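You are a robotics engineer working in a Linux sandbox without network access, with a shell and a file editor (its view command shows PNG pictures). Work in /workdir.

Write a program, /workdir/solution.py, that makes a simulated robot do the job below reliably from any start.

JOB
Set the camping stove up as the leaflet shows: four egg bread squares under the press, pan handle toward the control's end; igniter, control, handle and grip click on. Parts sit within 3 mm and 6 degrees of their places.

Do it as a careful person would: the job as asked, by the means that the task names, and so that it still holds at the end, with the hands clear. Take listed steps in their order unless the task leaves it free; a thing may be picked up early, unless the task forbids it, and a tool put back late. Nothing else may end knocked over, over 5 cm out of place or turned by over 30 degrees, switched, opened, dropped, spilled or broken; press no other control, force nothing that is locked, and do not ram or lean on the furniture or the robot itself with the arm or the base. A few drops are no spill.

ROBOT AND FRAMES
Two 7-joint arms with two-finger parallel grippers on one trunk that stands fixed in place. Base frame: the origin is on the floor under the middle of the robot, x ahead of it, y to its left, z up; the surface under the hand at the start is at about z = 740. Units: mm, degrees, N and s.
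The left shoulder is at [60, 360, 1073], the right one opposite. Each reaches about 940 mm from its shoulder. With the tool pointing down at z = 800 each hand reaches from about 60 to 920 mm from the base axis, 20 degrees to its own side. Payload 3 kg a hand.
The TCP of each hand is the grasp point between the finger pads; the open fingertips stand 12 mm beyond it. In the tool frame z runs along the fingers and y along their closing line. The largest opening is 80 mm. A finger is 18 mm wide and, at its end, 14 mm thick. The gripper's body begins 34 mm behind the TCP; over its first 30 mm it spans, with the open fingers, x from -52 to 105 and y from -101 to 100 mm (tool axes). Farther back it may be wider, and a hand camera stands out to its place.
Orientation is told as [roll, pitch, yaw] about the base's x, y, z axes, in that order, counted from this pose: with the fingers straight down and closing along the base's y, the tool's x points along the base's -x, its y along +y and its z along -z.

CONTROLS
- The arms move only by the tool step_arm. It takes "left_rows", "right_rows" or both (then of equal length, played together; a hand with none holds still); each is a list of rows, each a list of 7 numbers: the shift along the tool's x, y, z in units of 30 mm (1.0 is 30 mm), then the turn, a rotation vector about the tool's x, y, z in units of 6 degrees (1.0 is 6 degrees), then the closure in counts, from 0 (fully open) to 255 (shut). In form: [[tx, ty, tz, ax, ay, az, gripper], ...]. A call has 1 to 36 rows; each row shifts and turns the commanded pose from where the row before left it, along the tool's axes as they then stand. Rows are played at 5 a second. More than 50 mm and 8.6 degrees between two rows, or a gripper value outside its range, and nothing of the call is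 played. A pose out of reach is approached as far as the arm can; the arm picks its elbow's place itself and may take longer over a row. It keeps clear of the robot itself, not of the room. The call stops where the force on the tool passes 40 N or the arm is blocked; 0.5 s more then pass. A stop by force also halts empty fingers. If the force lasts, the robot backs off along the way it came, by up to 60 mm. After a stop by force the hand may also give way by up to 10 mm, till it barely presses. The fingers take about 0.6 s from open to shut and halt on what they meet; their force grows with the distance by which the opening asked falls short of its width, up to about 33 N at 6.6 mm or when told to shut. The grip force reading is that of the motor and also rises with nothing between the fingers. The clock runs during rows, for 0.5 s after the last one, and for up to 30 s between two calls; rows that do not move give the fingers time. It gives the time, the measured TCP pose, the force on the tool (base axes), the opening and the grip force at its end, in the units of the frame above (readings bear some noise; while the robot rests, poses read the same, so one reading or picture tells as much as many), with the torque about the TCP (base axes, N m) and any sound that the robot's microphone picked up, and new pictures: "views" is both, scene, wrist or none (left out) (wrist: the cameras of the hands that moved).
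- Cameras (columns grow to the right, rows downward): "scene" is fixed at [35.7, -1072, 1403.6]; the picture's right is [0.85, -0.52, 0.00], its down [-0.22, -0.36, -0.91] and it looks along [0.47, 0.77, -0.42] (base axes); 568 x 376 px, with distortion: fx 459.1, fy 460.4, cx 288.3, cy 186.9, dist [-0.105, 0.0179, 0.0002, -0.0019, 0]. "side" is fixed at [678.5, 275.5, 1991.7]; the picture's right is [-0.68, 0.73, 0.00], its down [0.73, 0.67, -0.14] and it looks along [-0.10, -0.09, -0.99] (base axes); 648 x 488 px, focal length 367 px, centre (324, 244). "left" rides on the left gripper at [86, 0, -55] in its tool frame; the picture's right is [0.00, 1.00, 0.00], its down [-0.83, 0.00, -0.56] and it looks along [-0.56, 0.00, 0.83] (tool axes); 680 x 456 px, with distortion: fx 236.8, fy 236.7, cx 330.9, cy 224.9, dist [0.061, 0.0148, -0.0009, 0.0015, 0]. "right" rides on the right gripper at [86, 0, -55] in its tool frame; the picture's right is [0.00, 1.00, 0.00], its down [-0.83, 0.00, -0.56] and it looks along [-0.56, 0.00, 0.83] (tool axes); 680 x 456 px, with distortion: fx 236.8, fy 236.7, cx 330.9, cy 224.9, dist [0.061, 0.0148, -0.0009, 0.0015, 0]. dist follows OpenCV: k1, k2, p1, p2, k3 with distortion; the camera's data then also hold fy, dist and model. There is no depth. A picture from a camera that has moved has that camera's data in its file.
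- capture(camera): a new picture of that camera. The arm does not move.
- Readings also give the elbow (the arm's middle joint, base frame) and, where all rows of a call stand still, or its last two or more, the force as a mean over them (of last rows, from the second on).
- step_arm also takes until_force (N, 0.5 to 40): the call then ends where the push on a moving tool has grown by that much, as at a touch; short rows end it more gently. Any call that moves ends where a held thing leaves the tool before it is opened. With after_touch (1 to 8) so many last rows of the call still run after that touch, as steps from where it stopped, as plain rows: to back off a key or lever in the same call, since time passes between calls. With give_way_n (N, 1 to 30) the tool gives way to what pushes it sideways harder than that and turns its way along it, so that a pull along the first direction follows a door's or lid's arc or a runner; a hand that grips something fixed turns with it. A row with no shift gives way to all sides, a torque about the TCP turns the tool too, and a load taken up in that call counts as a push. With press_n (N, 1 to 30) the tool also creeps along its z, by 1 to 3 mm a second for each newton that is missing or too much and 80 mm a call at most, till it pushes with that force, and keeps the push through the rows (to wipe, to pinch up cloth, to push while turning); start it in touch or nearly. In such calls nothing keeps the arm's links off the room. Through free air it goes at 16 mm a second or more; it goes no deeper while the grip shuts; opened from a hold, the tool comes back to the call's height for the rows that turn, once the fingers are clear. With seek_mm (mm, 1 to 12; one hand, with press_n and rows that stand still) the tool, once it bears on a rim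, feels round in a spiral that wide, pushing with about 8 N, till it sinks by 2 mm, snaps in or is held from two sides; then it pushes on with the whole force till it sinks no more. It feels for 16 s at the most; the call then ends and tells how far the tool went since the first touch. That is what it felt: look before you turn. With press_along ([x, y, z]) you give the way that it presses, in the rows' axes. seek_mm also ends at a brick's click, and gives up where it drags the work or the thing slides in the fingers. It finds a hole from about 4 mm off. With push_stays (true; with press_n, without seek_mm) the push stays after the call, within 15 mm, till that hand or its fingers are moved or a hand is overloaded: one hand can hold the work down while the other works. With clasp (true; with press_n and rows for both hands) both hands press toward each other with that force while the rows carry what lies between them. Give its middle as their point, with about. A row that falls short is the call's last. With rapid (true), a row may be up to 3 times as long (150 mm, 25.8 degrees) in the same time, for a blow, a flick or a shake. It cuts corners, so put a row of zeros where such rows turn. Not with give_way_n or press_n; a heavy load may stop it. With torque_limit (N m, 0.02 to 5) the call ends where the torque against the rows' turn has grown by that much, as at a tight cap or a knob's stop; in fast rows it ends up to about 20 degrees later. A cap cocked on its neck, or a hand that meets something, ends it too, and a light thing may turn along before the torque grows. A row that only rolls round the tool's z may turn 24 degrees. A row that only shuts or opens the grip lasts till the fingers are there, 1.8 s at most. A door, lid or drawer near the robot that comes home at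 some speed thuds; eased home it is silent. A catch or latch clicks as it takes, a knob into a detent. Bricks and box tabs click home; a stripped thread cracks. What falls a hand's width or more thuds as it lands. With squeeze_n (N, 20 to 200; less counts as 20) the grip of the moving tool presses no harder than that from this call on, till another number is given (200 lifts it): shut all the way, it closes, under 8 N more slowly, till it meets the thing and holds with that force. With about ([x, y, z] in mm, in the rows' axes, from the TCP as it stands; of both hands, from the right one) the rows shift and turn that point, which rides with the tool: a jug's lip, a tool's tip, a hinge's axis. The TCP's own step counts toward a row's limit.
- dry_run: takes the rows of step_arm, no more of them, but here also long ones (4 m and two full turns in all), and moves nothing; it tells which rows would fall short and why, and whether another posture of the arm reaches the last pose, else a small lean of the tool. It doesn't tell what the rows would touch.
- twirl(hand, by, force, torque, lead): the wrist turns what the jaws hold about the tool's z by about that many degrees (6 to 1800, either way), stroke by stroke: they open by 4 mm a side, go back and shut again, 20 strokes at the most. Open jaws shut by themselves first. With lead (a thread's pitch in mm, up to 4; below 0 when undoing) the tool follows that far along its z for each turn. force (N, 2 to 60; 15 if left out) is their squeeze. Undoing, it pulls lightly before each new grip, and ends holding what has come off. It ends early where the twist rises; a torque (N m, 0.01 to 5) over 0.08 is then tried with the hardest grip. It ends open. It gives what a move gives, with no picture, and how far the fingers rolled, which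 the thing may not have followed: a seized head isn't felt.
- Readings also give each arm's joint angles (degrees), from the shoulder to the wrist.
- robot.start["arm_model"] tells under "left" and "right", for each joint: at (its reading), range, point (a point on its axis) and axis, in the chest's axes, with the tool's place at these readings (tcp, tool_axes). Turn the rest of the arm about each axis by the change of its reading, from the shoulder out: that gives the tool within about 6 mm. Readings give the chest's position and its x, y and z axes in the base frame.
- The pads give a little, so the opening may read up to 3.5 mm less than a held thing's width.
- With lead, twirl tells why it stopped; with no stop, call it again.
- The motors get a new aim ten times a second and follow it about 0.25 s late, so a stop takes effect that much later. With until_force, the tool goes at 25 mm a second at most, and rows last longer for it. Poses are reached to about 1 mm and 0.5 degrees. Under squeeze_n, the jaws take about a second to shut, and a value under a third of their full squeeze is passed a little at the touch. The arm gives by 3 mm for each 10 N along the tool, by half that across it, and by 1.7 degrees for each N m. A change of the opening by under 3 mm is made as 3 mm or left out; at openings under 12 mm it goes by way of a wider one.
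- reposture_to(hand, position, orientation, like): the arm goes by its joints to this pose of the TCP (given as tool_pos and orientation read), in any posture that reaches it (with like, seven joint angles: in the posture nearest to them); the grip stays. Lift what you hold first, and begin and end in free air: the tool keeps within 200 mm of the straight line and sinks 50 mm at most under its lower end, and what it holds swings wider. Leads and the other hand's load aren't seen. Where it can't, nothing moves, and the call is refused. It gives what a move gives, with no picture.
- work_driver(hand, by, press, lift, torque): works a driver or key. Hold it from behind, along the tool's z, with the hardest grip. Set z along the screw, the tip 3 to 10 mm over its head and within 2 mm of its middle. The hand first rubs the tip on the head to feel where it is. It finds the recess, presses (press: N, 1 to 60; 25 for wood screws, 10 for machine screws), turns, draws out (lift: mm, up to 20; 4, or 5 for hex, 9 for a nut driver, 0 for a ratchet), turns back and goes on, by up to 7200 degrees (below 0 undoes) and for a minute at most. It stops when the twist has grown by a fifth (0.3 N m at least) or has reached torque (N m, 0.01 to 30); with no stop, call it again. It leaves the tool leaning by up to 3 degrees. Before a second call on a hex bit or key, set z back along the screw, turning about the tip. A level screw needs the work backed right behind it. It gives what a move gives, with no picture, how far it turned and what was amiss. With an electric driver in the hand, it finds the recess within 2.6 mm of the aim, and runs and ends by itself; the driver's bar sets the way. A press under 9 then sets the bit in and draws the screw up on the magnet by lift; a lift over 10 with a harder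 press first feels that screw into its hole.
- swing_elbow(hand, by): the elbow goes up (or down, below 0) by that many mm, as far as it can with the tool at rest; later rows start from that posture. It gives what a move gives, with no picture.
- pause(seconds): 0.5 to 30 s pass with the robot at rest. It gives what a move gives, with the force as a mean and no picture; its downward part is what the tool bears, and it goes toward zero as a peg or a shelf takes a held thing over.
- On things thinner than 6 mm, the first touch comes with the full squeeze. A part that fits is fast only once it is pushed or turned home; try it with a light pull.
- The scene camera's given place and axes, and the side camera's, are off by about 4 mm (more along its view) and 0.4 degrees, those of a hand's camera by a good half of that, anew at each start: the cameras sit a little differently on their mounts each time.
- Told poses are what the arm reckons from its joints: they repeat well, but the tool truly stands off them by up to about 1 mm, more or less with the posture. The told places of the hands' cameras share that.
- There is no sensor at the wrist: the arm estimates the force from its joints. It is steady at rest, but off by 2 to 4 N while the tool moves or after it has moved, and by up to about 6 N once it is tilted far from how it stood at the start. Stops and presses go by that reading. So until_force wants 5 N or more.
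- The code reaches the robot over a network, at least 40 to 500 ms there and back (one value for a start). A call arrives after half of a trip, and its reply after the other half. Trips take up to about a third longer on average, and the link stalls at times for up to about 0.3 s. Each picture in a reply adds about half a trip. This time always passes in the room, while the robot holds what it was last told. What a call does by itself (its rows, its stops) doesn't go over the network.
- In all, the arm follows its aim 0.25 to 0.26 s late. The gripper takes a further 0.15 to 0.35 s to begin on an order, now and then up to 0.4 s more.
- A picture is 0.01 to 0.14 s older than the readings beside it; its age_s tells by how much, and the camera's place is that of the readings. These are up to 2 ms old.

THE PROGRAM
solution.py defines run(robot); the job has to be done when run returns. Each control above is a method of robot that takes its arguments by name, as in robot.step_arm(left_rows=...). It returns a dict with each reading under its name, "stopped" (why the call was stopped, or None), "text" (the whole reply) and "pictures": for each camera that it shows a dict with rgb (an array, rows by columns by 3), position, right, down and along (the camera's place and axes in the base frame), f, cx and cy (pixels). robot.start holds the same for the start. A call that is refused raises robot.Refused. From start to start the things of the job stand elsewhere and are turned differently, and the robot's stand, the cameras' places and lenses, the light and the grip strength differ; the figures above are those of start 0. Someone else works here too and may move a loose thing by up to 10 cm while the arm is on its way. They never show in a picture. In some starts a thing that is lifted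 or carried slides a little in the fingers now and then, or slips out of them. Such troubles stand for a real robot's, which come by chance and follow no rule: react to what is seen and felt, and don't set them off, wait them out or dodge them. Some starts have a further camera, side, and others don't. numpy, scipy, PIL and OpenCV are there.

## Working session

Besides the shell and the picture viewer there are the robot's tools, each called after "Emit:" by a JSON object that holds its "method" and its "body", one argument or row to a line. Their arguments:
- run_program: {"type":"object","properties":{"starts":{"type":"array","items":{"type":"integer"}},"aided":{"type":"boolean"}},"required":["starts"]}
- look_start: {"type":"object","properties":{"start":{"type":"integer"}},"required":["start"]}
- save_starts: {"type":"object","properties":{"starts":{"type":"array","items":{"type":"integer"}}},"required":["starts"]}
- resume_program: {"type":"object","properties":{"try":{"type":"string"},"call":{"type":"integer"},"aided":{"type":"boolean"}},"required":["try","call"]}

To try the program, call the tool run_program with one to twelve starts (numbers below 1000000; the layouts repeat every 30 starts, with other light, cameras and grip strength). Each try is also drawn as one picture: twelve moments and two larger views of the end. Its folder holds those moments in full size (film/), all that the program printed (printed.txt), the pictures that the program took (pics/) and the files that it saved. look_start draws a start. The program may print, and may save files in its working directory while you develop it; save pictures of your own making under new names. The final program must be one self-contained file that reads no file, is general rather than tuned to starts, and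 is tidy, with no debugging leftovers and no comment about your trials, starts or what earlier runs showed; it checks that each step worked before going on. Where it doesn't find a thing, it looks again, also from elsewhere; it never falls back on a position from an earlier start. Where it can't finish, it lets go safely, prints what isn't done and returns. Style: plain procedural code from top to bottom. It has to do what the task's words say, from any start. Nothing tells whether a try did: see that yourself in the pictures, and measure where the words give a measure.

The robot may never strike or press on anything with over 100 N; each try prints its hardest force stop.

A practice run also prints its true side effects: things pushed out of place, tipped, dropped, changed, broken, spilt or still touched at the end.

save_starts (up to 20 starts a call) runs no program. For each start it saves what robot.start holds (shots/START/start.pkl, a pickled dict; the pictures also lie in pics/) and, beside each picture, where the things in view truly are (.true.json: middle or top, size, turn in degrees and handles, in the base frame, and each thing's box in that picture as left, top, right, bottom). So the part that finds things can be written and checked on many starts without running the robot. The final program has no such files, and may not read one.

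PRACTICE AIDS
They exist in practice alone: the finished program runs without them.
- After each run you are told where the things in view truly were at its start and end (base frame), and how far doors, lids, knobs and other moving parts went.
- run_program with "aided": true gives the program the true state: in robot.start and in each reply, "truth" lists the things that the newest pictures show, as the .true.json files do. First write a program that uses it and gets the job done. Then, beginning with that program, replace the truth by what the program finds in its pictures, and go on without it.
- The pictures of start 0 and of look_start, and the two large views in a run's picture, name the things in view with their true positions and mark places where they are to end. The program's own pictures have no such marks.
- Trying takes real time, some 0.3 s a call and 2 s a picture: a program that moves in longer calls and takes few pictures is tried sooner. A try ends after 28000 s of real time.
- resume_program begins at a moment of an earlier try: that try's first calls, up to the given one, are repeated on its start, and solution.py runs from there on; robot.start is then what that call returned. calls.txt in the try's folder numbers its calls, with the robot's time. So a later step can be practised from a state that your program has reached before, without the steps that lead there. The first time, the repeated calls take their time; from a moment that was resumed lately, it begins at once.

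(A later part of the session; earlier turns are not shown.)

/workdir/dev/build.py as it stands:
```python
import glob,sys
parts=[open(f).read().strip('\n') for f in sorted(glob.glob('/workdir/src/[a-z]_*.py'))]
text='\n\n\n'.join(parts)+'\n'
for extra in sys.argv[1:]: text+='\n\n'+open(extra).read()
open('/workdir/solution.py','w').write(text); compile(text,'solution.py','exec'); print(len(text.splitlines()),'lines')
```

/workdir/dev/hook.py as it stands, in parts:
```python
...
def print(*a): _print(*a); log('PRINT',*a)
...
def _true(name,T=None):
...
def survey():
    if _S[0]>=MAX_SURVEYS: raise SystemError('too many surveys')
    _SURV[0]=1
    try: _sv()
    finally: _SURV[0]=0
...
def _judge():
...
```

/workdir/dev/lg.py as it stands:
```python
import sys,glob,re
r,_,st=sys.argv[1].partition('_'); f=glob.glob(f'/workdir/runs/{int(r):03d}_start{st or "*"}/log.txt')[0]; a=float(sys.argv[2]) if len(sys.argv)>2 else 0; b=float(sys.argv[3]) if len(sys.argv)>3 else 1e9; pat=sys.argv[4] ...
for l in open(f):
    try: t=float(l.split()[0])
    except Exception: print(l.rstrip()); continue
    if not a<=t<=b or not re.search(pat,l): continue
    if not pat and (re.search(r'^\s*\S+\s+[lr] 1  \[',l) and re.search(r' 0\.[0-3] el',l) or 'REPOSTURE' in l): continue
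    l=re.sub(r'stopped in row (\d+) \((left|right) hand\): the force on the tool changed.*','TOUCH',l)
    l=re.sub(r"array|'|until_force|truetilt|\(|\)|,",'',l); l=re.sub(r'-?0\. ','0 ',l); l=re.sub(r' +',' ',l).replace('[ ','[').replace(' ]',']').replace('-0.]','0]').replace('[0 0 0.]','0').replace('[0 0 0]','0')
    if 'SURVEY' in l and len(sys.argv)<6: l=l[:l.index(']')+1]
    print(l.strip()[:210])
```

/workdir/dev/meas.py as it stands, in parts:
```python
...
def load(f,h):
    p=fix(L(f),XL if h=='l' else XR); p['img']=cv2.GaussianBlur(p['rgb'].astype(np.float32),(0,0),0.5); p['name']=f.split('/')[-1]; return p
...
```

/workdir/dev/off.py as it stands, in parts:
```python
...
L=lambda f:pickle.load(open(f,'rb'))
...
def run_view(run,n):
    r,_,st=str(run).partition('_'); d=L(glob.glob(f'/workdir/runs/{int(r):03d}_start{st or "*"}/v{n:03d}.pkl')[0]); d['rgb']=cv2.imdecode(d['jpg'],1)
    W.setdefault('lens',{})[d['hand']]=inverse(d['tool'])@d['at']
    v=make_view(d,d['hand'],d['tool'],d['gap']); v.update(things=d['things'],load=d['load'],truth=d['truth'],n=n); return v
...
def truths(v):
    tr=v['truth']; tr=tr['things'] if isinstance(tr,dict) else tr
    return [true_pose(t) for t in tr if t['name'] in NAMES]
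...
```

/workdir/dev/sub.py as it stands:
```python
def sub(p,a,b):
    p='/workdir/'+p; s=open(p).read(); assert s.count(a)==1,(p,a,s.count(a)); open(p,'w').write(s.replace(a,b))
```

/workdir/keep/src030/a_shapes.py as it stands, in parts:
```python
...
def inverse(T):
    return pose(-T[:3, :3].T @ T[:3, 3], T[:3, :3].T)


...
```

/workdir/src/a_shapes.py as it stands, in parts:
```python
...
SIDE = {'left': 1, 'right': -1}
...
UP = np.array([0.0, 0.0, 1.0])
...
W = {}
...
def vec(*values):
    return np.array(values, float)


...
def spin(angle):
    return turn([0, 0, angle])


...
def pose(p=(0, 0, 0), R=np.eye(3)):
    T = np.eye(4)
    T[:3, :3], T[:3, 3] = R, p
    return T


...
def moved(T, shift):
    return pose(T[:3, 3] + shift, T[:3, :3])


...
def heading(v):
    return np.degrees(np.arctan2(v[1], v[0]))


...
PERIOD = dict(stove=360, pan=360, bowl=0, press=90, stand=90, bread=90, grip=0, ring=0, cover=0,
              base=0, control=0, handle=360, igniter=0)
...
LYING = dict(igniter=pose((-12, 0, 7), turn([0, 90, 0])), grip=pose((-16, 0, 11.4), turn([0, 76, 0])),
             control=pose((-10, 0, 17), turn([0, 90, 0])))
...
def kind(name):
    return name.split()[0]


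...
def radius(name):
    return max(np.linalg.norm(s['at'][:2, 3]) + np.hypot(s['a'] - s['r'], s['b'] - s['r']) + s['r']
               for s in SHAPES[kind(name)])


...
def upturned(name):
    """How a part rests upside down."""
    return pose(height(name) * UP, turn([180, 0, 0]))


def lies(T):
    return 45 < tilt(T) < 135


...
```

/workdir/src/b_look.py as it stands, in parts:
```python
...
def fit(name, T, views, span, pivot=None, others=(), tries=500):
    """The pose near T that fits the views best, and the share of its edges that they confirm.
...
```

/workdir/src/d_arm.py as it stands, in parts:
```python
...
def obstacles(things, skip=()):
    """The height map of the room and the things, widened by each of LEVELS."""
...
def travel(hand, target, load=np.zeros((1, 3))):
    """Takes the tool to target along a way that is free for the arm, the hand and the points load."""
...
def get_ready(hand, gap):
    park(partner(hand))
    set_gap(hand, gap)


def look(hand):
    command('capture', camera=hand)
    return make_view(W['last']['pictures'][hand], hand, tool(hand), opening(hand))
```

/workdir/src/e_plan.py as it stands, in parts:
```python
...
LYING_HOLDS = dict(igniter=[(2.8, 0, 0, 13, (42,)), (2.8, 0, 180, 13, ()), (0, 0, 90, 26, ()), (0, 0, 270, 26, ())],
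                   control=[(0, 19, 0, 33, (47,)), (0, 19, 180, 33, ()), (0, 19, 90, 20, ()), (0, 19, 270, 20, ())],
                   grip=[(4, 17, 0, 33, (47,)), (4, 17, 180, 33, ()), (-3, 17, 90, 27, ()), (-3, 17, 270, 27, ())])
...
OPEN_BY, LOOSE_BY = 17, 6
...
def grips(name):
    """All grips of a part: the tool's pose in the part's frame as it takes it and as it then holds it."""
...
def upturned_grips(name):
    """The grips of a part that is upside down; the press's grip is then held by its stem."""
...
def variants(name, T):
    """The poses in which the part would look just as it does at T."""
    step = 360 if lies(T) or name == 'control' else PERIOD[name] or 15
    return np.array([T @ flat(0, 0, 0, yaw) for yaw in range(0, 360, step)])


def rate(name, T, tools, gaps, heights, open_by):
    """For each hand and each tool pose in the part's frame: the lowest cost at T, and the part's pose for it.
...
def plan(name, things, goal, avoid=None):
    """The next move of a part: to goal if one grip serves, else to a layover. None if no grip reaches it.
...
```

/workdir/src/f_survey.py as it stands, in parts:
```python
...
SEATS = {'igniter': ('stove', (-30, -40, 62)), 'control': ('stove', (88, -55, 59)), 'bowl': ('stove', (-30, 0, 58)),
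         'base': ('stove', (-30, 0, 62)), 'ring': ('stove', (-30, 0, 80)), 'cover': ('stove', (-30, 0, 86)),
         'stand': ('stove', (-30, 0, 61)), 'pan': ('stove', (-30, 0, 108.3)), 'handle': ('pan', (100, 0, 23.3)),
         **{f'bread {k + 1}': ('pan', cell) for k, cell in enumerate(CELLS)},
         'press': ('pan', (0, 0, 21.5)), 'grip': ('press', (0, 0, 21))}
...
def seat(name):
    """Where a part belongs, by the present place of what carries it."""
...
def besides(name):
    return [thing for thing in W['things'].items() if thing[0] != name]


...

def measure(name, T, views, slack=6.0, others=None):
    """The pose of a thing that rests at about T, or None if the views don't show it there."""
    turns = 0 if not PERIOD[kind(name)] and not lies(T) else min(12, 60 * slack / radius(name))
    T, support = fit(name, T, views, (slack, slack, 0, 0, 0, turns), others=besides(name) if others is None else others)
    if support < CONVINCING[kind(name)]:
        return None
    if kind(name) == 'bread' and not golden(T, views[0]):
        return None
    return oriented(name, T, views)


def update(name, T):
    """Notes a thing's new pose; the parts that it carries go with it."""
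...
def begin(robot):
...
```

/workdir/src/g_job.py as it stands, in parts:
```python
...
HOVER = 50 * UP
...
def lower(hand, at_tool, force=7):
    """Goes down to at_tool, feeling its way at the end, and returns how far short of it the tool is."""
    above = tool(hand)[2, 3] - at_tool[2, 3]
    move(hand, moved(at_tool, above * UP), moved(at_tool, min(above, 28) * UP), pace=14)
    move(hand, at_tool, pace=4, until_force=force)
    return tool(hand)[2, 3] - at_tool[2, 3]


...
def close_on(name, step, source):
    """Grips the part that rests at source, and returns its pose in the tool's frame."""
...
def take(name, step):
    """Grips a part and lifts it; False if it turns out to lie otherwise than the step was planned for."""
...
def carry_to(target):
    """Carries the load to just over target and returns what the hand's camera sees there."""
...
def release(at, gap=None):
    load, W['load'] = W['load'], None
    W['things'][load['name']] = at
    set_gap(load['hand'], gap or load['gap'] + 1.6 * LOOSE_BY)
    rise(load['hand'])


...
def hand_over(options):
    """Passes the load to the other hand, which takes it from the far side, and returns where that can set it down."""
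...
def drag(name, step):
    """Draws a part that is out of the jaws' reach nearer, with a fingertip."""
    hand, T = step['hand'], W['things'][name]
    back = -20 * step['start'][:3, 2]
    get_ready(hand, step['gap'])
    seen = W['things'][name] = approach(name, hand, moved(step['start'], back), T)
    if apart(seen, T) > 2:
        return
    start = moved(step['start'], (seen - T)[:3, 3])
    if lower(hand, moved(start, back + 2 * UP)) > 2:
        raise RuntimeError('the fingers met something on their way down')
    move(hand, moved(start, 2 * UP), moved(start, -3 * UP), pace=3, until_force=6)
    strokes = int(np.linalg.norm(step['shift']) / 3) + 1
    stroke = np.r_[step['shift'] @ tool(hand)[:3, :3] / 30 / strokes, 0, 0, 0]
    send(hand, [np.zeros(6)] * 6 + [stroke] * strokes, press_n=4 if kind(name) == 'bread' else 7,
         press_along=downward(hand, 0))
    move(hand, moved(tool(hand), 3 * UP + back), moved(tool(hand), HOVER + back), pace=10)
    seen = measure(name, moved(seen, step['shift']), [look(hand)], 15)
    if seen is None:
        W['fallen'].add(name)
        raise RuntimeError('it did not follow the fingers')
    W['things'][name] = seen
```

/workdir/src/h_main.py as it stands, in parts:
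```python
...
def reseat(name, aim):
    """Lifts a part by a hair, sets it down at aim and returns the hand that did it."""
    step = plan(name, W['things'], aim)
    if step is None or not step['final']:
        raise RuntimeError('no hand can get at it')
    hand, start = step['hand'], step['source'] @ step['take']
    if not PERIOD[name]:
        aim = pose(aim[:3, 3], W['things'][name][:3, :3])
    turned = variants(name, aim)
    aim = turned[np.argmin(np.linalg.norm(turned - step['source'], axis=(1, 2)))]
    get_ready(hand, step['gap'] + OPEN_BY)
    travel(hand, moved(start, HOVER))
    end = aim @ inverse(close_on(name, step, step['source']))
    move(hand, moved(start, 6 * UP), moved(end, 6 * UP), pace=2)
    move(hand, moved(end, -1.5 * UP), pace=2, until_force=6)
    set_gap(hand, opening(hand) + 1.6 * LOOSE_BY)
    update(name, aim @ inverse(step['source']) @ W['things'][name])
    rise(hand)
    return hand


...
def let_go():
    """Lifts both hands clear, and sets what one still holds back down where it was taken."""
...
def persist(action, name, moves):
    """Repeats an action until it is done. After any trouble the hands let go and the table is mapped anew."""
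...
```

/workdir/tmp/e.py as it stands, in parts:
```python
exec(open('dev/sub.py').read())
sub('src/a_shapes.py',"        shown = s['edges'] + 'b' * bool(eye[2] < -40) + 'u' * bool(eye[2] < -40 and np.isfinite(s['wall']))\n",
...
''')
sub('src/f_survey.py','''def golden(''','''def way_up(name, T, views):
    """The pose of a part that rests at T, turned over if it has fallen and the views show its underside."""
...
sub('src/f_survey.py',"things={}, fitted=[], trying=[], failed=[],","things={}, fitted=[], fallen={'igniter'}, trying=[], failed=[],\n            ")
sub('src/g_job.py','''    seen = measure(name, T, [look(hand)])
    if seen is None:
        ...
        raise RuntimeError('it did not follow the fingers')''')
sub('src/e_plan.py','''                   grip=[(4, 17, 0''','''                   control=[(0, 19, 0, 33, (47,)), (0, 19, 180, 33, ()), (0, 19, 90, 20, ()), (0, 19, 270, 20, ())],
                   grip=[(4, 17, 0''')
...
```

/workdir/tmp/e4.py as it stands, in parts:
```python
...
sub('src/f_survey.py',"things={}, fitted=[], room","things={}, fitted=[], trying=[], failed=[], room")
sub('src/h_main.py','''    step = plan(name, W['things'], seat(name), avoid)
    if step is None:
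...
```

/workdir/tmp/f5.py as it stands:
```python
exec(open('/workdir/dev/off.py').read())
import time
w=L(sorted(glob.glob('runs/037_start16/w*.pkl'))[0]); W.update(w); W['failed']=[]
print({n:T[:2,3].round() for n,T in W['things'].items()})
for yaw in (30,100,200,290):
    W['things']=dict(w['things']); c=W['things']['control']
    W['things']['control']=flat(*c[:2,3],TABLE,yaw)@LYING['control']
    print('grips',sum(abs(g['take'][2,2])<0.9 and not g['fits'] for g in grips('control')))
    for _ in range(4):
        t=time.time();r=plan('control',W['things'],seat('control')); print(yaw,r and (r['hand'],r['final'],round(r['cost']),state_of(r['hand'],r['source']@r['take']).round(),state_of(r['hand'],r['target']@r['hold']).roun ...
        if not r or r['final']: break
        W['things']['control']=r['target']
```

```bash
cd /workdir && python3 - <<'E'
exec(open('dev/sub.py').read())
sub('src/e_plan.py',"control=[(0, 19, 0, 33, (47,)), (0, 19, 180, 33, ()),","control=[(5, 19, 0, 33, (45,)), (5, 19, 180, 33, ()),")
E
python3 dev/build.py && python3 tmp/f5.py
```

```text
1925 lines
{'stove': array([639., -14.]), 'pan': array([517., 232.]), 'bowl': array([613., 469.]), 'press': array([769., 276.]), 'stand': array([870., 455.]), 'bread 1': array([798.,  60.]), 'bread 2': array([792., -22.]), 'bread 3': array([795., 135.]), 'bread 4': array([ 796., -102.]), 'grip': array([ 647., -272.]), 'ring': array([473.,  38.]), 'cover': array([ 728., -332.]), 'base': array([ 581., -259.]), 'control': array([ 765., -251.]), 'handle': array([ 741., -192.]), 'igniter': array([ 551., -193.])}
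grips 265
30 ('right', False, 31, array([ 770., -248.,  762.,   -7.,   13.,   30.]), array([ 408., -115.,  762.,   -7.,   13.,   30.]), 90) 4
30 ('left', False, 17, array([ 409., -114.,  761.,  -22.,   39.,   30.]), array([696.,  83., 815., -45.,  -1., -88.]), 0) 4
30 ('left', True, 0, array([697.,  79., 813.,  -1.,   5.,  17.]), array([ 587., -104.,  814.,   -1.,    5.,   17.]), 0) 0
grips 265
100 ('right', False, 31, array([ 764., -245.,  762.,  -15.,   -3.,  100.]), array([ 408., -115.,  762.,   -7.,   13.,   30.]), 90) 4
100 ('left', False, 17, array([ 409., -114.,  761.,  -22.,   39.,   30.]), array([696.,  83., 815., -45.,  -1., -88.]), 0) 4
100 ('left', True, 0, array([697.,  79., 813.,  -1.,   5.,  17.]), array([ 587., -104.,  814.,   -1.,    5.,   17.]), 0) 0
grips 265
200 ('right', False, 30, array([ 761., -252.,  762.,   -5.,   14.,   20.]), array([ 399., -120.,  762.,   -7.,   13.,   30.]), 90) 4
200 ('left', False, 17, array([ 396., -121.,  761.,   22.,  -39., -150.]), array([696.,  83., 815., -45.,  -1., -88.]), 0) 4
200 ('left', True, 0, array([697.,  79., 813.,  -1.,   5.,  17.]), array([ 587., -104.,  814.,   -1.,    5.,   17.]), 0) 0
grips 265
290 ('right', False, 31, array([ 767., -254.,  762.,  -28.,  -10.,  110.]), array([ 399., -119.,  762.,  -15.,   26.,   30.]), 90) 4
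290 ('left', False, 17, array([ 396., -121.,  761.,   22.,  -39., -150.]), array([696.,  83., 815., -45.,  -1., -88.]), 0) 4
290 ('left', True, 0, array([697.,  79., 813.,  -1.,   5.,  17.]), array([ 587., -104.,  814.,   -1.,    5.,   17.]), 0) 0
```

```bash
cd /workdir && python3 dev/build.py dev/hook.py && cp -r src keep/src039
```

```text
2021 lines
```

Emit:
{"method": "run_program", "body": {
  "starts": [5,14,15,17],
  "aided": true
}}

```text
start 5: the program ran to its end; ended at 769 s after 452 calls; force stops 0; side effects: none; picture: runs/039_start5/film.png
truly, at the start (base frame, mm): camping stove middle [525.0, 59.0, 778.0], turned 166.0 degrees; drip bowl middle [639.0, 565.0, 747.0], turned -160.0 degrees; burner base middle [498.0, -122.0, 751.0], turned -162.0 degrees; flame ring middle [690.0, -232.0, 745.0], turned 76.0 degrees; flame cover middle [861.0, -281.0, 747.0], turned 91.0 degrees; pot stand middle [906.0, 537.0, 763.0], turned -5.0 degrees; griddle pan middle [645.0, 323.0, 756.0], turned -15.0 degrees; egg bread square middle [725.0, 137.0, 749.0], turned 13.0 degrees; egg bread square middle [802.0, 136.0, 749.0], turned -89.0 degrees; egg bread square middle [810.0, 11.0, 749.0], turned -83.0 degrees; egg bread square middle [729.0, 37.0, 749.0], turned -76.0 degrees; bread press middle [858.0, 356.0, 757.0], turned -100.0 degrees; igniter middle [756.0, -49.0, 747.0], turned 13.0 degrees; gas control middle [865.0, -199.0, 750.0], turned 8.0 degrees; griddle handle middle [738.0, -123.0, 748.0], turned 162.0 degrees; press grip middle [518.0, -203.0, 753.0], turned -106.0 degrees
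truly, at the end (base frame, mm): camping stove middle [525.0, 58.0, 778.0], turned 166.0 degrees; drip bowl middle [557.0, 58.0, 805.0], turned -176.0 degrees; burner base middle [556.0, 57.0, 813.0], turned -146.0 degrees; flame ring middle [556.0, 58.0, 825.0], turned 122.0 degrees; pot stand middle [555.0, 58.0, 824.0], turned 76.0 degrees; griddle pan middle [542.0, 61.0, 864.0], turned 166.0 degrees; egg bread square middle [531.0, 103.0, 861.0], turned -14.0 degrees; egg bread square middle [512.0, 30.0, 861.0], turned 77.0 degrees; egg bread square middle [584.0, 13.0, 861.0], turned -14.0 degrees; bread press middle [557.0, 58.0, 887.0], turned 76.0 degrees; gas control middle [454.0, 139.0, 809.0], turned 166.0 degrees; griddle handle middle [411.0, 93.0, 878.0], turned 167.0 degrees; press grip middle [557.0, 58.0, 905.0], turned 165.0 degrees; white hen egg middle [575.0, -447.0, 775.0], turned -90.0 degrees; brown hen egg middle [575.0, -535.0, 775.0], turned -90.0 degrees
The stove is set up.
TRUE MISFIT bowl 1.3, base 0.6, ring 0.5, cover 0.5, stand 0.9/0, pan 2.3/0, bread 2.6/0, bread 1.1/0, bread 1.8/1, bread 1.3/0, press 1.3/0, igniter 0.6, control 0.8/0, handle 2.4/1, grip 1.3

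start 14: the program ran to its end; ended at 1033 s after 593 calls; force stops 0; side effects: none; picture: runs/039_start14/film.png
truly, at the start (base frame, mm): camping stove middle [634.0, -41.0, 778.0], turned -90.0 degrees; drip bowl middle [575.0, 402.0, 747.0], turned -60.0 degrees; burner base middle [488.0, -356.0, 751.0], turned -15.0 degrees; flame ring middle [481.0, -136.0, 745.0], turned 70.0 degrees; flame cover middle [763.0, -243.0, 747.0], turned 167.0 degrees; pot stand middle [901.0, 451.0, 763.0], turned -35.0 degrees; griddle pan middle [593.0, 177.0, 756.0], turned 180.0 degrees; egg bread square middle [785.0, 80.0, 749.0], turned -75.0 degrees; egg bread square middle [806.0, -4.0, 749.0], turned -99.0 degrees; egg bread square middle [784.0, -81.0, 749.0], turned -89.0 degrees; egg bread square middle [767.0, -386.0, 749.0], turned -95.0 degrees; bread press middle [856.0, 248.0, 757.0], turned 176.0 degrees; igniter middle [582.0, -325.0, 747.0], turned -20.0 degrees; gas control middle [650.0, -222.0, 750.0], turned 118.0 degrees; griddle handle middle [539.0, -237.0, 748.0], turned 157.0 degrees; press grip middle [806.0, -168.0, 753.0], turned 125.0 degrees
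truly, at the end (base frame, mm): camping stove middle [634.0, -41.0, 778.0], turned -90.0 degrees; drip bowl middle [626.0, -11.0, 805.0], turned -151.0 degrees; burner base middle [627.0, -11.0, 813.0], turned -1.0 degrees; pot stand middle [626.0, -12.0, 824.0], turned 1.0 degrees; griddle pan middle [627.0, -28.0, 864.0], turned -89.0 degrees; egg bread square middle [665.0, -48.0, 861.0], turned 90.0 degrees; egg bread square middle [590.0, -48.0, 861.0], turned -180.0 degrees; egg bread square middle [588.0, 27.0, 861.0], turned -180.0 degrees; bread press middle [628.0, -11.0, 887.0], turned -90.0 degrees; igniter middle [587.0, -11.0, 814.0], turned 33.0 degrees; gas control middle [572.0, -129.0, 809.0], turned -88.0 degrees; griddle handle middle [628.0, -163.0, 878.0], turned -90.0 degrees; press grip middle [628.0, -11.0, 905.0], turned 65.0 degrees
control: it is no longer where it was
stand: the fingers met something on their way down
grip: no hand can get at it
The stove is set up.
TRUE MISFIT bowl 1.0, base 0.0, ring 1.0, cover 0.0, stand 1.4/1, pan 0.6/1, bread 0.7/-0, bread 0.8/-0, bread 1.5/-0, press 1.0/0, igniter 0.0, control 0.0/2, handle 1.1/0, grip 1.0

start 15: the program ran to its end; ended at 963 s after 528 calls; force stops 0; side effects: none; picture: runs/039_start15/film.png
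truly, at the start (base frame, mm): camping stove middle [642.0, -40.0, 778.0], turned -90.0 degrees; drip bowl middle [610.0, 426.0, 747.0], turned -9.0 degrees; burner base middle [462.0, 13.0, 751.0], turned -106.0 degrees; flame ring middle [647.0, -262.0, 745.0], turned -69.0 degrees; flame cover middle [789.0, -343.0, 747.0], turned 101.0 degrees; pot stand middle [828.0, 417.0, 763.0], turned -94.0 degrees; griddle pan middle [546.0, 202.0, 756.0], turned -90.0 degrees; egg bread square middle [757.0, 142.0, 749.0], turned -110.0 degrees; egg bread square middle [791.0, 20.0, 749.0], turned -105.0 degrees; egg bread square middle [780.0, -56.0, 749.0], turned -90.0 degrees; egg bread square middle [799.0, -177.0, 749.0], turned -93.0 degrees; bread press middle [909.0, 205.0, 757.0], turned -179.0 degrees; igniter middle [453.0, -297.0, 747.0], turned 143.0 degrees; gas control middle [568.0, -236.0, 750.0], turned -168.0 degrees; griddle handle middle [439.0, -228.0, 748.0], turned 9.0 degrees; press grip middle [724.0, -225.0, 753.0], turned -51.0 degrees
truly, at the end (base frame, mm): camping stove middle [642.0, -40.0, 778.0], turned -90.0 degrees; drip bowl middle [635.0, -11.0, 805.0], turned -54.0 degrees; burner base middle [634.0, -10.0, 813.0], turned -91.0 degrees; flame ring middle [635.0, -10.0, 825.0], turned -99.0 degrees; pot stand middle [636.0, -11.0, 824.0], turned 0.0 degrees; griddle pan middle [634.0, -26.0, 864.0], turned -90.0 degrees; egg bread square middle [596.0, -46.0, 861.0], turned -90.0 degrees; egg bread square middle [597.0, 28.0, 861.0], turned 90.0 degrees; egg bread square middle [672.0, -47.0, 861.0], turned 0.0 degrees; bread press middle [634.0, -10.0, 887.0], turned 90.0 degrees; gas control middle [580.0, -128.0, 809.0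], turned -90.0 degrees; griddle handle middle [633.0, -161.0, 878.0], turned -91.0 degrees; press grip middle [634.0, -10.0, 905.0], turned -35.0 degrees
The stove is set up.
TRUE MISFIT bowl 1.0, base 1.0, ring 0.0, cover 0.0, stand 1.4/0, pan 1.1/0, bread 2.1/0, bread 0.6/-0, bread 1.6/0, bread 0.8/0, press 1.0/-0, igniter 0.0, control 0.0/0, handle 1.2/-1, grip 1.0

start 17: the program ran to its end; ended at 763 s after 464 calls; force stops 0; side effects: none; picture: runs/039_start17/film.png
truly, at the start (base frame, mm): camping stove middle [597.0, 72.0, 778.0], turned -91.0 degrees; drip bowl middle [607.0, 546.0, 747.0], turned 164.0 degrees; burner base middle [399.0, -39.0, 751.0], turned -88.0 degrees; flame ring middle [574.0, -117.0, 745.0], turned 117.0 degrees; flame cover middle [720.0, -242.0, 747.0], turned 113.0 degrees; pot stand middle [842.0, 565.0, 763.0], turned 140.0 degrees; griddle pan middle [626.0, 298.0, 756.0], turned 177.0 degrees; egg bread square middle [801.0, 245.0, 749.0], turned -154.0 degrees; egg bread square middle [797.0, 160.0, 749.0], turned -106.0 degrees; egg bread square middle [803.0, 76.0, 749.0], turned -95.0 degrees; egg bread square middle [805.0, 9.0, 749.0], turned -91.0 degrees; bread press middle [878.0, 369.0, 757.0], turned 86.0 degrees; igniter middle [878.0, -203.0, 747.0], turned -105.0 degrees; gas control middle [803.0, -113.0, 750.0], turned 159.0 degrees; griddle handle middle [740.0, -88.0, 748.0], turned 87.0 degrees; press grip middle [824.0, -245.0, 753.0], turned 89.0 degrees
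truly, at the end (base frame, mm): camping stove middle [597.0, 72.0, 778.0], turned -91.0 degrees; drip bowl middle [591.0, 102.0, 805.0], turned 133.0 degrees; burner base middle [591.0, 102.0, 813.0], turned -89.0 degrees; pot stand middle [592.0, 103.0, 824.0], turned -1.0 degrees; griddle pan middle [592.0, 86.0, 864.0], turned -91.0 degrees; egg bread square middle [554.0, 141.0, 861.0], turned -90.0 degrees; egg bread square middle [629.0, 65.0, 861.0], turned 179.0 degrees; egg bread square middle [553.0, 67.0, 861.0], turned 179.0 degrees; bread press middle [592.0, 103.0, 887.0], turned -91.0 degrees; gas control middle [534.0, -15.0, 809.0], turned -90.0 degrees; griddle handle middle [590.0, -49.0, 878.0], turned -91.0 degrees; press grip middle [592.0, 103.0, 905.0], turned -136.0 degrees; white hen egg middle [575.0, -397.0, 775.0], turned -90.0 degrees; brown hen egg middle [575.0, -485.0, 775.0], turned -90.0 degrees; white hen egg middle [635.0, -397.0, 775.0], turned -90.0 degrees
The stove is set up.
TRUE MISFIT bowl 0.5, base 0.5, ring 1.5, cover 1.5, stand 1.7/0, pan 1.8/0, bread 1.2/0, bread 0.8/1, bread 1.9/0, bread 2.0/0, press 1.7/0, igniter 0.5, control 0.5/1, handle 2.1/0, grip 1.7
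```

```bash
cd /workdir; python3 dev/lg.py 039_14 0 2000 'PRINT|PLAN|DRAG|SURVEY|END' | cut -c1-190; python3 dev/lg.py 039_17 0 2000 'PRINT|DRAG|END' | cut -c1-190;  python3 dev/lg.py 039_15 0 2000 'PRINT|PLAN|DRAG|END' | cut -c1-60
```

```text
29.4 SURVEY missing []
29.4 PLAN igniter right layover c45.1 take [582.4 -324.7 755.2 -14.4 4.3 73.3] put [402.5 10.8 755.2 -15. 0 90]
67.9 PLAN igniter left layover c19.9 take [407.8 8.4 756.2 0.3 42. -0.4] put [690.7 58.1 814.6 -41.6 24. -120]
110.4 PLAN igniter left final c3.0 take [686.5 50.9 812.8 1.3 4.8 -15.] put [586.2 -12.1 817. 3.5 3.5 -45.]
137.6 PLAN control right final c2.0 take [650.3 -223. 755.4 9.7 2.4 -76.4] put [571.2 -129. 814.4 -9.7 2.6 75.]
157.1 PRINT control: it is no longer where it was
200.9 SURVEY missing []
200.9 PLAN control right final c1.4 take [672.8 -271.9 755. 3.7 3.3 -48.5] put [570.9 -129.4 814. -4.8 -1.3 105.]
243.9 PLAN handle right layover c29.3 take [555.5 -245.6 763. 18.9 13.6 -23.3] put [420 9.4 763. 12. 20 0]
279.1 PLAN bowl left final c0.6 take [652.6 402.2 757.7 0 9. 90] put [627.4 -90.6 815.7 9. 0 -0.1]
323.8 PLAN base right final c3.0 take [488.1 -357.1 755.4 2.6 9.7 -15.] put [625.9 -11.2 817.4 0 10 0.1]
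359.2 PLAN ring left final c3.8 take [480.2 -137.2 755.4 5. -8.7 30] put [627.1 -11.9 835.4 2.6 9.7 -195.1]
407.0 PLAN cover right final c0.3 take [763.3 -244.1 757. 0 5. 0] put [626.8 -11.9 843. -2.5 4.3 29.9]
446.2 PLAN stand None
446.2 DRAG stand left [914.3 418.9 801.9 2.2 -19.9 0] [-89.1 12.9 0]
489.8 PLAN stand left final c0.1 take [814. 402.6 785. 0 0 -90.4] put [664.6 -49.8 846. 0 0 -45.]
499.0 PRINT stand: the fingers met something on their way down
533.4 SURVEY missing []
533.4 PLAN stand left final c0.1 take [804.9 403.7 785. 0 0 -99.5] put [664. -49.5 846. 0 0 -45.]
576.5 PLAN pan left final c0.4 take [687.3 175.3 760 5. 9. -90] put [625.6 66.9 868.3 -9. 4.9 0.4]
608.3 PLAN handle right final c2.3 take [455.8 12. 754.7 0.3 5. -3.5] put [627.5 -110.2 886.3 -5. 0 90.4]
685.2 PLAN bread 1 right final c4.1 take [783.1 -81.3 758.5 0.1 -5. 181.2] put [588.8 26.4 870.4 0 5. 0.5]
685.2 PLAN bread 2 left final c2.9 take [783.2 79.4 758.5 1.3 -4.8 -165.] put [588.8 26.4 870.4 0 5. 0.5]
685.2 PLAN bread 3 right final c0.4 take [766.1 -386.5 758.5 -5. 0.4 85.1] put [588.8 26.4 870.4 0 5. 0.5]
685.2 PLAN bread 4 left final c7.5 take [793. -2.7 758.5 -1.4 -9.9 -188.2] put [600 26.5 870.4 -0.1 10 0.5]
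685.2 PLAN bread 1 right final c0.4 take [766.1 -386.5 758.5 -5. 0.4 85.1] put [588.8 26.4 870.4 0 5. 0.5]
728.3 PLAN bread 2 left final c2.8 take [783.2 79.4 758.5 1.3 -4.8 -165.] put [664.4 26.8 870.4 0 5. 0.3]
728.3 PLAN bread 4 left final c7.5 take [793. -2.7 758.5 -1.4 -9.9 -188.2] put [664.2 15.2 870.4 10 0.1 -89.7]
728.3 PLAN bread 3 right final c4.1 take [783.1 -81.3 758.5 0.1 -5. 181.2] put [664.4 26.8 870.4 0 5. 0.3]
728.3 PLAN bread 2 left final c2.8 take [783.2 79.4 758.5 1.3 -4.8 -165.] put [664.4 26.8 870.4 0 5. 0.3]
785.2 PLAN bread 4 right final c7.9 take [793. -2.7 758.5 -1.4 -9.9 171.8] put [589.3 -37.2 870.4 -10 -0.1 90.4]
785.2 PLAN bread 3 right final c4.2 take [783.1 -81.3 758.5 0.1 -5. 181.2] put [589.3 -48.4 870.4 -5. 0 90.4]
785.2 PLAN bread 3 right final c4.2 take [783.1 -81.3 758.5 0.1 -5. 181.2] put [589.3 -48.4 870.4 -5. 0 90.4]
839.6 PLAN bread 4 left final c6.9 take [793. -2.7 758.5 -1.4 -9.9 -188.2] put [676.2 -48.4 870.4 -0.1 10 0.4]
839.6 PLAN bread 4 left final c6.9 take [793. -2.7 758.5 -1.4 -9.9 -188.2] put [676.2 -48.4 870.4 -0.1 10 0.4]
896.9 PLAN press left final c0.7 take [853.2 247.8 764.4 -0.6 -10 -183.6] put [626.4 -11.8 894.2 10 0.1 -89.6]
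932.9 PLAN grip right final c0.6 take [806.1 -168.5 762. 0 0 15.] put [627.4 -11.1 912.8 0 0 -44.6]
986.6 PLAN press None
986.6 PRINT grip: no hand can get at it
1025.3 SURVEY missing []
1032.6 PRINT The stove is set up.
1032.6 END real 1319 cpu 79
1032.6 PRINT TRUE MISFIT bowl 1.0 base 0.0 ring 1.0 cover 0.0 stand 1.4/1 pan 0.6/1 bread 0.7/-0 bread 0.8/-0 bread 1.5/-0 press 1.0/0 igniter 0.0 control 0.0/2 handle 1.1/0 grip 1.0
30.6 DRAG igniter right [901. -195.5 759.3 4.5 -23.6 -88.] [-49.5 7.1 0]
763.0 PRINT The stove is set up.
763.0 END real 1028 cpu 52
763.0 PRINT TRUE MISFIT bowl 0.5 base 0.5 ring 1.5 cover 1.5 stand 1.7/0 pan 1.8/0 bread 1.2/0 bread 0.8/1 bread 1.9/0 bread 2.0/0 press 1.7/0 igniter 0.5 control 0.5/1 handle 2.1/0 grip 1.7
32.5 PLAN igniter right layover c36.8 take [452.5 -296.8 756
70.2 PLAN igniter left layover c20.3 take [399.1 -115.1 756.
116.9 PLAN igniter left final c3.0 take [694.2 48.5 812.8 0 
145.8 PLAN control right final c3.2 take [568.1 -236.2 755.4
191.8 PLAN bread 2 left layover c23.5 take [779.6 21.7 758.5
247.8 PLAN bread 3 right layover c24.4 take [779.1 -56.5 758
306.1 PLAN bowl left final c0.9 take [665.6 369.5 757.7 6.4 
354.4 PLAN base right final c1.3 take [461.9 13.3 755. -1.3 
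394.1 PLAN ring right final c1.6 take [647.3 -261.5 754.7 -4
420.6 PLAN cover right final c0.2 take [789.2 -342.9 757. -4
448.9 PLAN stand left final c0.2 take [786.4 381.8 785. 0 0 
498.9 PLAN pan left final c0.5 take [624. 218.7 760 0.1 9. -
530.9 PLAN pan right final c0.1 take [634.4 66.2 868.3 -9. 0
572.5 PLAN handle right final c4.2 take [387.9 -236.2 756.4 
654.8 PLAN bread 1 right final c1.1 take [799.9 -176.9 758.5
654.8 PLAN bread 4 left final c1.0 take [756.6 141.9 758.5 -
654.8 PLAN bread 2 left final c0.4 take [727.1 270.1 758.5 -
654.8 PLAN bread 3 left final c1.0 take [403. -112.1 758.5 4
654.8 PLAN bread 1 left final c0.4 take [727.1 270.1 758.5 -
713.3 PLAN bread 4 left final c1.0 take [756.6 141.9 758.5 -
713.3 PLAN bread 3 left final c0.9 take [403. -112.1 758.5 4
713.3 PLAN bread 2 right final c1.1 take [799.9 -176.9 758.5
713.3 PLAN bread 2 left final c0.9 take [403. -112.1 758.5 4
756.2 PLAN bread 4 left final c1.2 take [756.4 141.4 758.5 0
756.2 PLAN bread 3 right final c1.2 take [799.9 -176.9 758.5
756.2 PLAN bread 3 left final c1.2 take [756.4 141.4 758.5 0
799.8 PLAN bread 4 right final c1.1 take [799.9 -176.9 758.5
799.8 PLAN bread 4 right final c1.1 take [799.9 -176.9 758.5
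855.5 PLAN press left final c8.6 take [906.7 205.1 765.8 -13
905.9 PLAN grip right final c0.7 take [723.9 -226.1 762. 8.7
962.3 PRINT The stove is set up.
962.3 END real 1273 cpu 53
962.3 PRINT TRUE MISFIT bowl 1.0 base 1.0 ring 0.0 cover 0.0
```

```bash
cd /workdir && python3 dev/lg.py 039_14 455 512 | cut -c1-200; python3 dev/lg.py 039_14 965 1000 | cut -c1-200; cat tmp/v1.py
```

```text
464.9 l 1 [401.0 370.8 1149.7] F [0.8 1.1 0.2] gap 0.0 26.9 el13
473.4 fit stand v [50] s=0.53 d [0.8 -0.5 0] [0 0 0.2] | err [-0.9 -0.3] z 0.0 yaw -0.1 0
477.1 l 8 {: 7} [907.5 418.1 822.8] F [-1.5 1.2 0.9] gap 0.0 26.3 el6
479.7 l 10 {: 6} [915.7 417.7 799.5] F [0.6 1.4 2.3] gap 0.0 25.6 el3
487.4 l 36 {press_n: 7} [826.8 429.6 769.6] F [0.9 1.6 3.4] gap 0.0 26.2 el8
489.8 fit stand v [51] s=0.37 d [3.4 -7.2 0] [0 0 -10.3] | err [-0.6 -0.6] z 0.0 yaw 12.6 0
489.8 PLAN stand left final c0.1 take [814. 402.6 785. 0 0 -90.4] put [664.6 -49.8 846. 0 0 -45.]
495.6 fit stand v [52] s=0.41 d [0.2 0.1 0] [0 0 -4.5] | err [-0.4 -0.5] z 0.0 yaw 8.1 0
499.0 l 9 {: 7} [810.9 402.6 798.8] F [0.0 0.0 1.1] gap 22.0 0.0 el36 TOUCH
499.0 PRINT stand: the fingers met something on their way down
966.8 r 8 {: 6} [629.4 -11.7 915.9] F [-2.5 -0.8 1.9] gap 31.6 35.6 el6 TOUCH
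968.6 r 6 {press_n: 10} [629.5 -11.6 913.6] F [-3.5 0.0 10.8] gap 31.6 35.5 el7
970.3 r 6 {press_n: 15} [629.2 -11.3 913.0] F [-2.5 -1.5 15.4] gap 31.6 35.7 el7
972.1 r 6 {press_n: 20} [629.2 -11.7 913.9] F [-1.6 0.4 20.6] gap 31.6 35.9 el6 snap
986.6 fit pan v [100] s=0.70 d [-0.9 -0.6 0] [0 0 0.1] | err [-0.7 0.4] z 0.3 yaw -0.3 0
986.6 fit press v [100] s=0.89 d [1.6 1.3 0] [0 0 -0.3] | err [0.6 0.2] z -0.2 yaw 0.1 0
986.6 MISFIT press -0.3 2.5 -0.3
986.6 PLAN press None
986.6 PRINT grip: no hand can get at it
exec(open('/workdir/dev/off.py').read())
run=sys.argv[1]; S=[]
for a in sys.argv[2:]:
    n,*names=a.split(','); v=run_view(run,int(n)); th=dict(v['things'])
    if v['load']: th[v['load']['name']]=v['tool']@v['load']['held']
    S.append(whole(v,[(k,T) for k,T in th.items() if kind(k) in names]))
sheet(S,cols=3)
```

```bash
cd /workdir && python3 - <<'E'
exec(open('dev/sub.py').read())
sub('src/h_main.py','''    step = plan(name, W['things'], aim)
    if step is None or not step['final']:
        raise RuntimeError('no hand can get at it')
    hand, start = step['hand'], step['source'] @ step['take']
    if not PERIOD[name]:
        aim = pose(aim[:3, 3], W['things'][name][:3, :3])
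    turned = variants(name, aim)
    aim = turned[np.argmin(np.linalg.norm(turned - step['source'], axis=(1, 2)))]
    get_ready(hand, step['gap'] + OPEN_BY)
    travel(hand, moved(start, HOVER))
    end = aim @ inverse(close_on(name, step, step['source']))
''','''    T = W['things'][name]
    turned = variants(name, aim if PERIOD[name] else pose(aim[:3, 3], T[:3, :3]))
    change = turned[np.argmin(np.linalg.norm(turned - T, axis=(1, 2)))] @ inverse(T)
    held_by = 'grip' if name == 'press' and 'grip' in W['fitted'] else name
    step = plan(held_by, W['things'], change @ W['things'][held_by])
    if step is None or not step['final']:
        raise RuntimeError('no hand can get at it')
    hand, start = step['hand'], step['source'] @ step['take']
    get_ready(hand, step['gap'] + OPEN_BY)
    travel(hand, moved(start, HOVER))
    end = change @ step['source'] @ inverse(close_on(held_by, step, step['source']))
''')
sub('src/h_main.py',"update(name, aim @ inverse(step['source']) @ W['things'][name])","update(name, change @ T)")
sub('src/f_survey.py','''def measure(name, T, views, slack=6.0, others=None):
    """The pose of a thing that rests at about T, or None if the views don't show it there."""
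    turns = 0 if not PERIOD[kind(name)] and not lies(T) else min(12, 60 * slack / radius(name))
    T, support = fit(name, T, views, (slack, slack, 0, 0, 0, turns), others=besides(name) if others is None else others)
''','''def measure(name, T, views, slack=6.0, others=None, twists=(0,)):
    """The pose of a thing that rests at about T, or turned by one of twists; None if the views don't show it."""
    turns = 0 if not PERIOD[kind(name)] and not lies(T) else min(12, 60 * slack / radius(name))
    others = besides(name) if others is None else others
    T, support = max((fit(name, pose(T[:3, 3], spin(twist) @ T[:3, :3]), views, (slack, slack, 0, 0, 0, turns),
                          others=others) for twist in (twists if turns else (0,))), key=lambda result: result[1])
''')
sub('src/g_job.py',"seen = measure(name, moved(seen, step['shift']), [look(hand)], 15)","seen = measure(name, moved(seen, step['shift']), [look(hand)], 15, twists=(0, -18, 18, -36, 36))")
E
python3 dev/build.py; cat > tmp/f6.py <<'E'
exec(open('/workdir/dev/off.py').read())
W.update(L(sorted(glob.glob('runs/039_start14/w*.pkl'))[1]))
v=run_view('039_14',51); W['things']=v['things']; T=moved(v['things']['stand'],vec(-89.1,12.9,0))
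for tw in ((0,),(0,-18,18,-36,36)):
    r=measure('stand',T,[v],15,twists=tw); print(r[:3,3],heading(r[:3,0]))
print([t for t in truths(v) if 'stand' in str(t)][:1] if 0 else '')
W.update(L(sorted(glob.glob('runs/039_start14/w*.pkl'))[-1])); W['failed']=[]; print(W['fitted'])
r=plan('grip',W['things'],moved(W['things']['grip'],vec(2,0,0))); print(r['hand'],r['final'],r['cost'])
E
python3 tmp/f6.py
```

```text
1927 lines
[814.39 456.42 740.  ] 44.58379491862229
[814.42 456.39 740.  ] 31.21499770804781

['stove', 'igniter', 'control', 'bowl', 'base', 'ring', 'cover', 'stand', 'pan', 'handle', 'bread 1', 'bread 2', 'bread 3', 'bread 4', 'press', 'grip']
left True 0.1071173061983397
```

```bash
cd /workdir && cat > tmp/x4.py <<'E'
def _lay(name):
    things=W['things']; heights=obstacles(things,[name]); options=[g for g in grips(name) if not g['fits'] and np.allclose(g['take'],g['hold'])]
    held,gaps=(np.array([g[k] for g in options]) for k in('hold','gap'))
    c,src=rate(name,things[name],held,gaps,heights,OPEN_BY)
    best=(np.inf,)
    for T in layovers(name,dict(things,**{name:things[name]@LYING[name]}),heights):
        if lies(T):
            c2,tg=rate(name,T,held,gaps,heights,OPEN_BY); t=c+c2; s,k=np.unravel_index(np.argmin(t),t.shape)
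            if t[s,k]<best[0]: best=(t[s,k],dict(options[k],hand=list(SIDE)[s],source=src[s,k],target=tg[s,k]))
    if len(best)==1: log('cannot lay',name); return
    step=best[1]
    if take(name,step):
        hand=step['hand']; carry_to(step['target']); lower(hand,moved(step['target']@inverse(W['load']['held']),-4*UP),5); release(step['target']); look(hand); log('LAID',name,_true(name))
def run(robot):
    begin(robot); survey(); W['unsure']=False
    global layovers
    real=layovers
    x=W['things']['stove'][0,3]; pick=int(round(x/1))%3
    sets={0:('cover','control','handle'),1:('ring','base','grip'),2:()}
    pick=PICK(W['things']['stove'][:2,3]); log('PICK',pick)
    for name in sets[pick]:
        try:
            step=plan(name,W['things'],seat(name))
            if step is None: log('skip',name); continue
            if not take(name,step): step=plan(name,W['things'],seat(name)); take(name,step)
            layovers=lambda n,*a: [T@upturned(n) for T in real(n,*a)]
            try: target=hand_over(upturned_grips(kind(name)))
            finally: layovers=real
            hand=W['load']['hand']; carry_to(target); lower(hand,moved(target@inverse(W['load']['held']),-4*UP),5); release(target); look(hand)
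            log('FLIPPED',name,'view',_N[0],_true(name)); W['fallen'].add(name)
        except RuntimeError as e:
            print(name,e); let_go()
    for name in ('control','grip') if pick==2 else ():
        try: _lay(name); W['fallen'].add(name)
        except RuntimeError as e:
            print(name,e); let_go()
    W['unsure']=True
    for name in SEATS:
        if name in ('bowl', 'stand'):
            persist(make_way, 'making way', 12)
        if not persist(advance, name, 12):
            break
    persist(withdraw, 'withdrawing', 3)
    print('left',[name for name in SEATS if name not in W['fitted']]); _judge()
E
python3 - <<'E'
import pickle,glob
for r in ('038_start6','038_start12','037_start16'):
    print(r,pickle.load(open(sorted(glob.glob(f'/workdir/runs/{r}/w*.pkl'))[0],'rb'))['things']['stove'][:2,3])
E
```

```text
038_start6 [629.76785894 116.79689419]
038_start12 [634.07074926 -39.49048648]
037_start16 [639.10230645 -14.48878272]
```

```bash
cd /workdir && echo "PICK=lambda p: 0 if p[1]>50 else 1 if p[1]<-27 else 2" >> tmp/x4.py && echo "MAX_SURVEYS=12" >> tmp/x4.py && python3 dev/build.py dev/hook.py tmp/x4.py
```

```text
2071 lines
```

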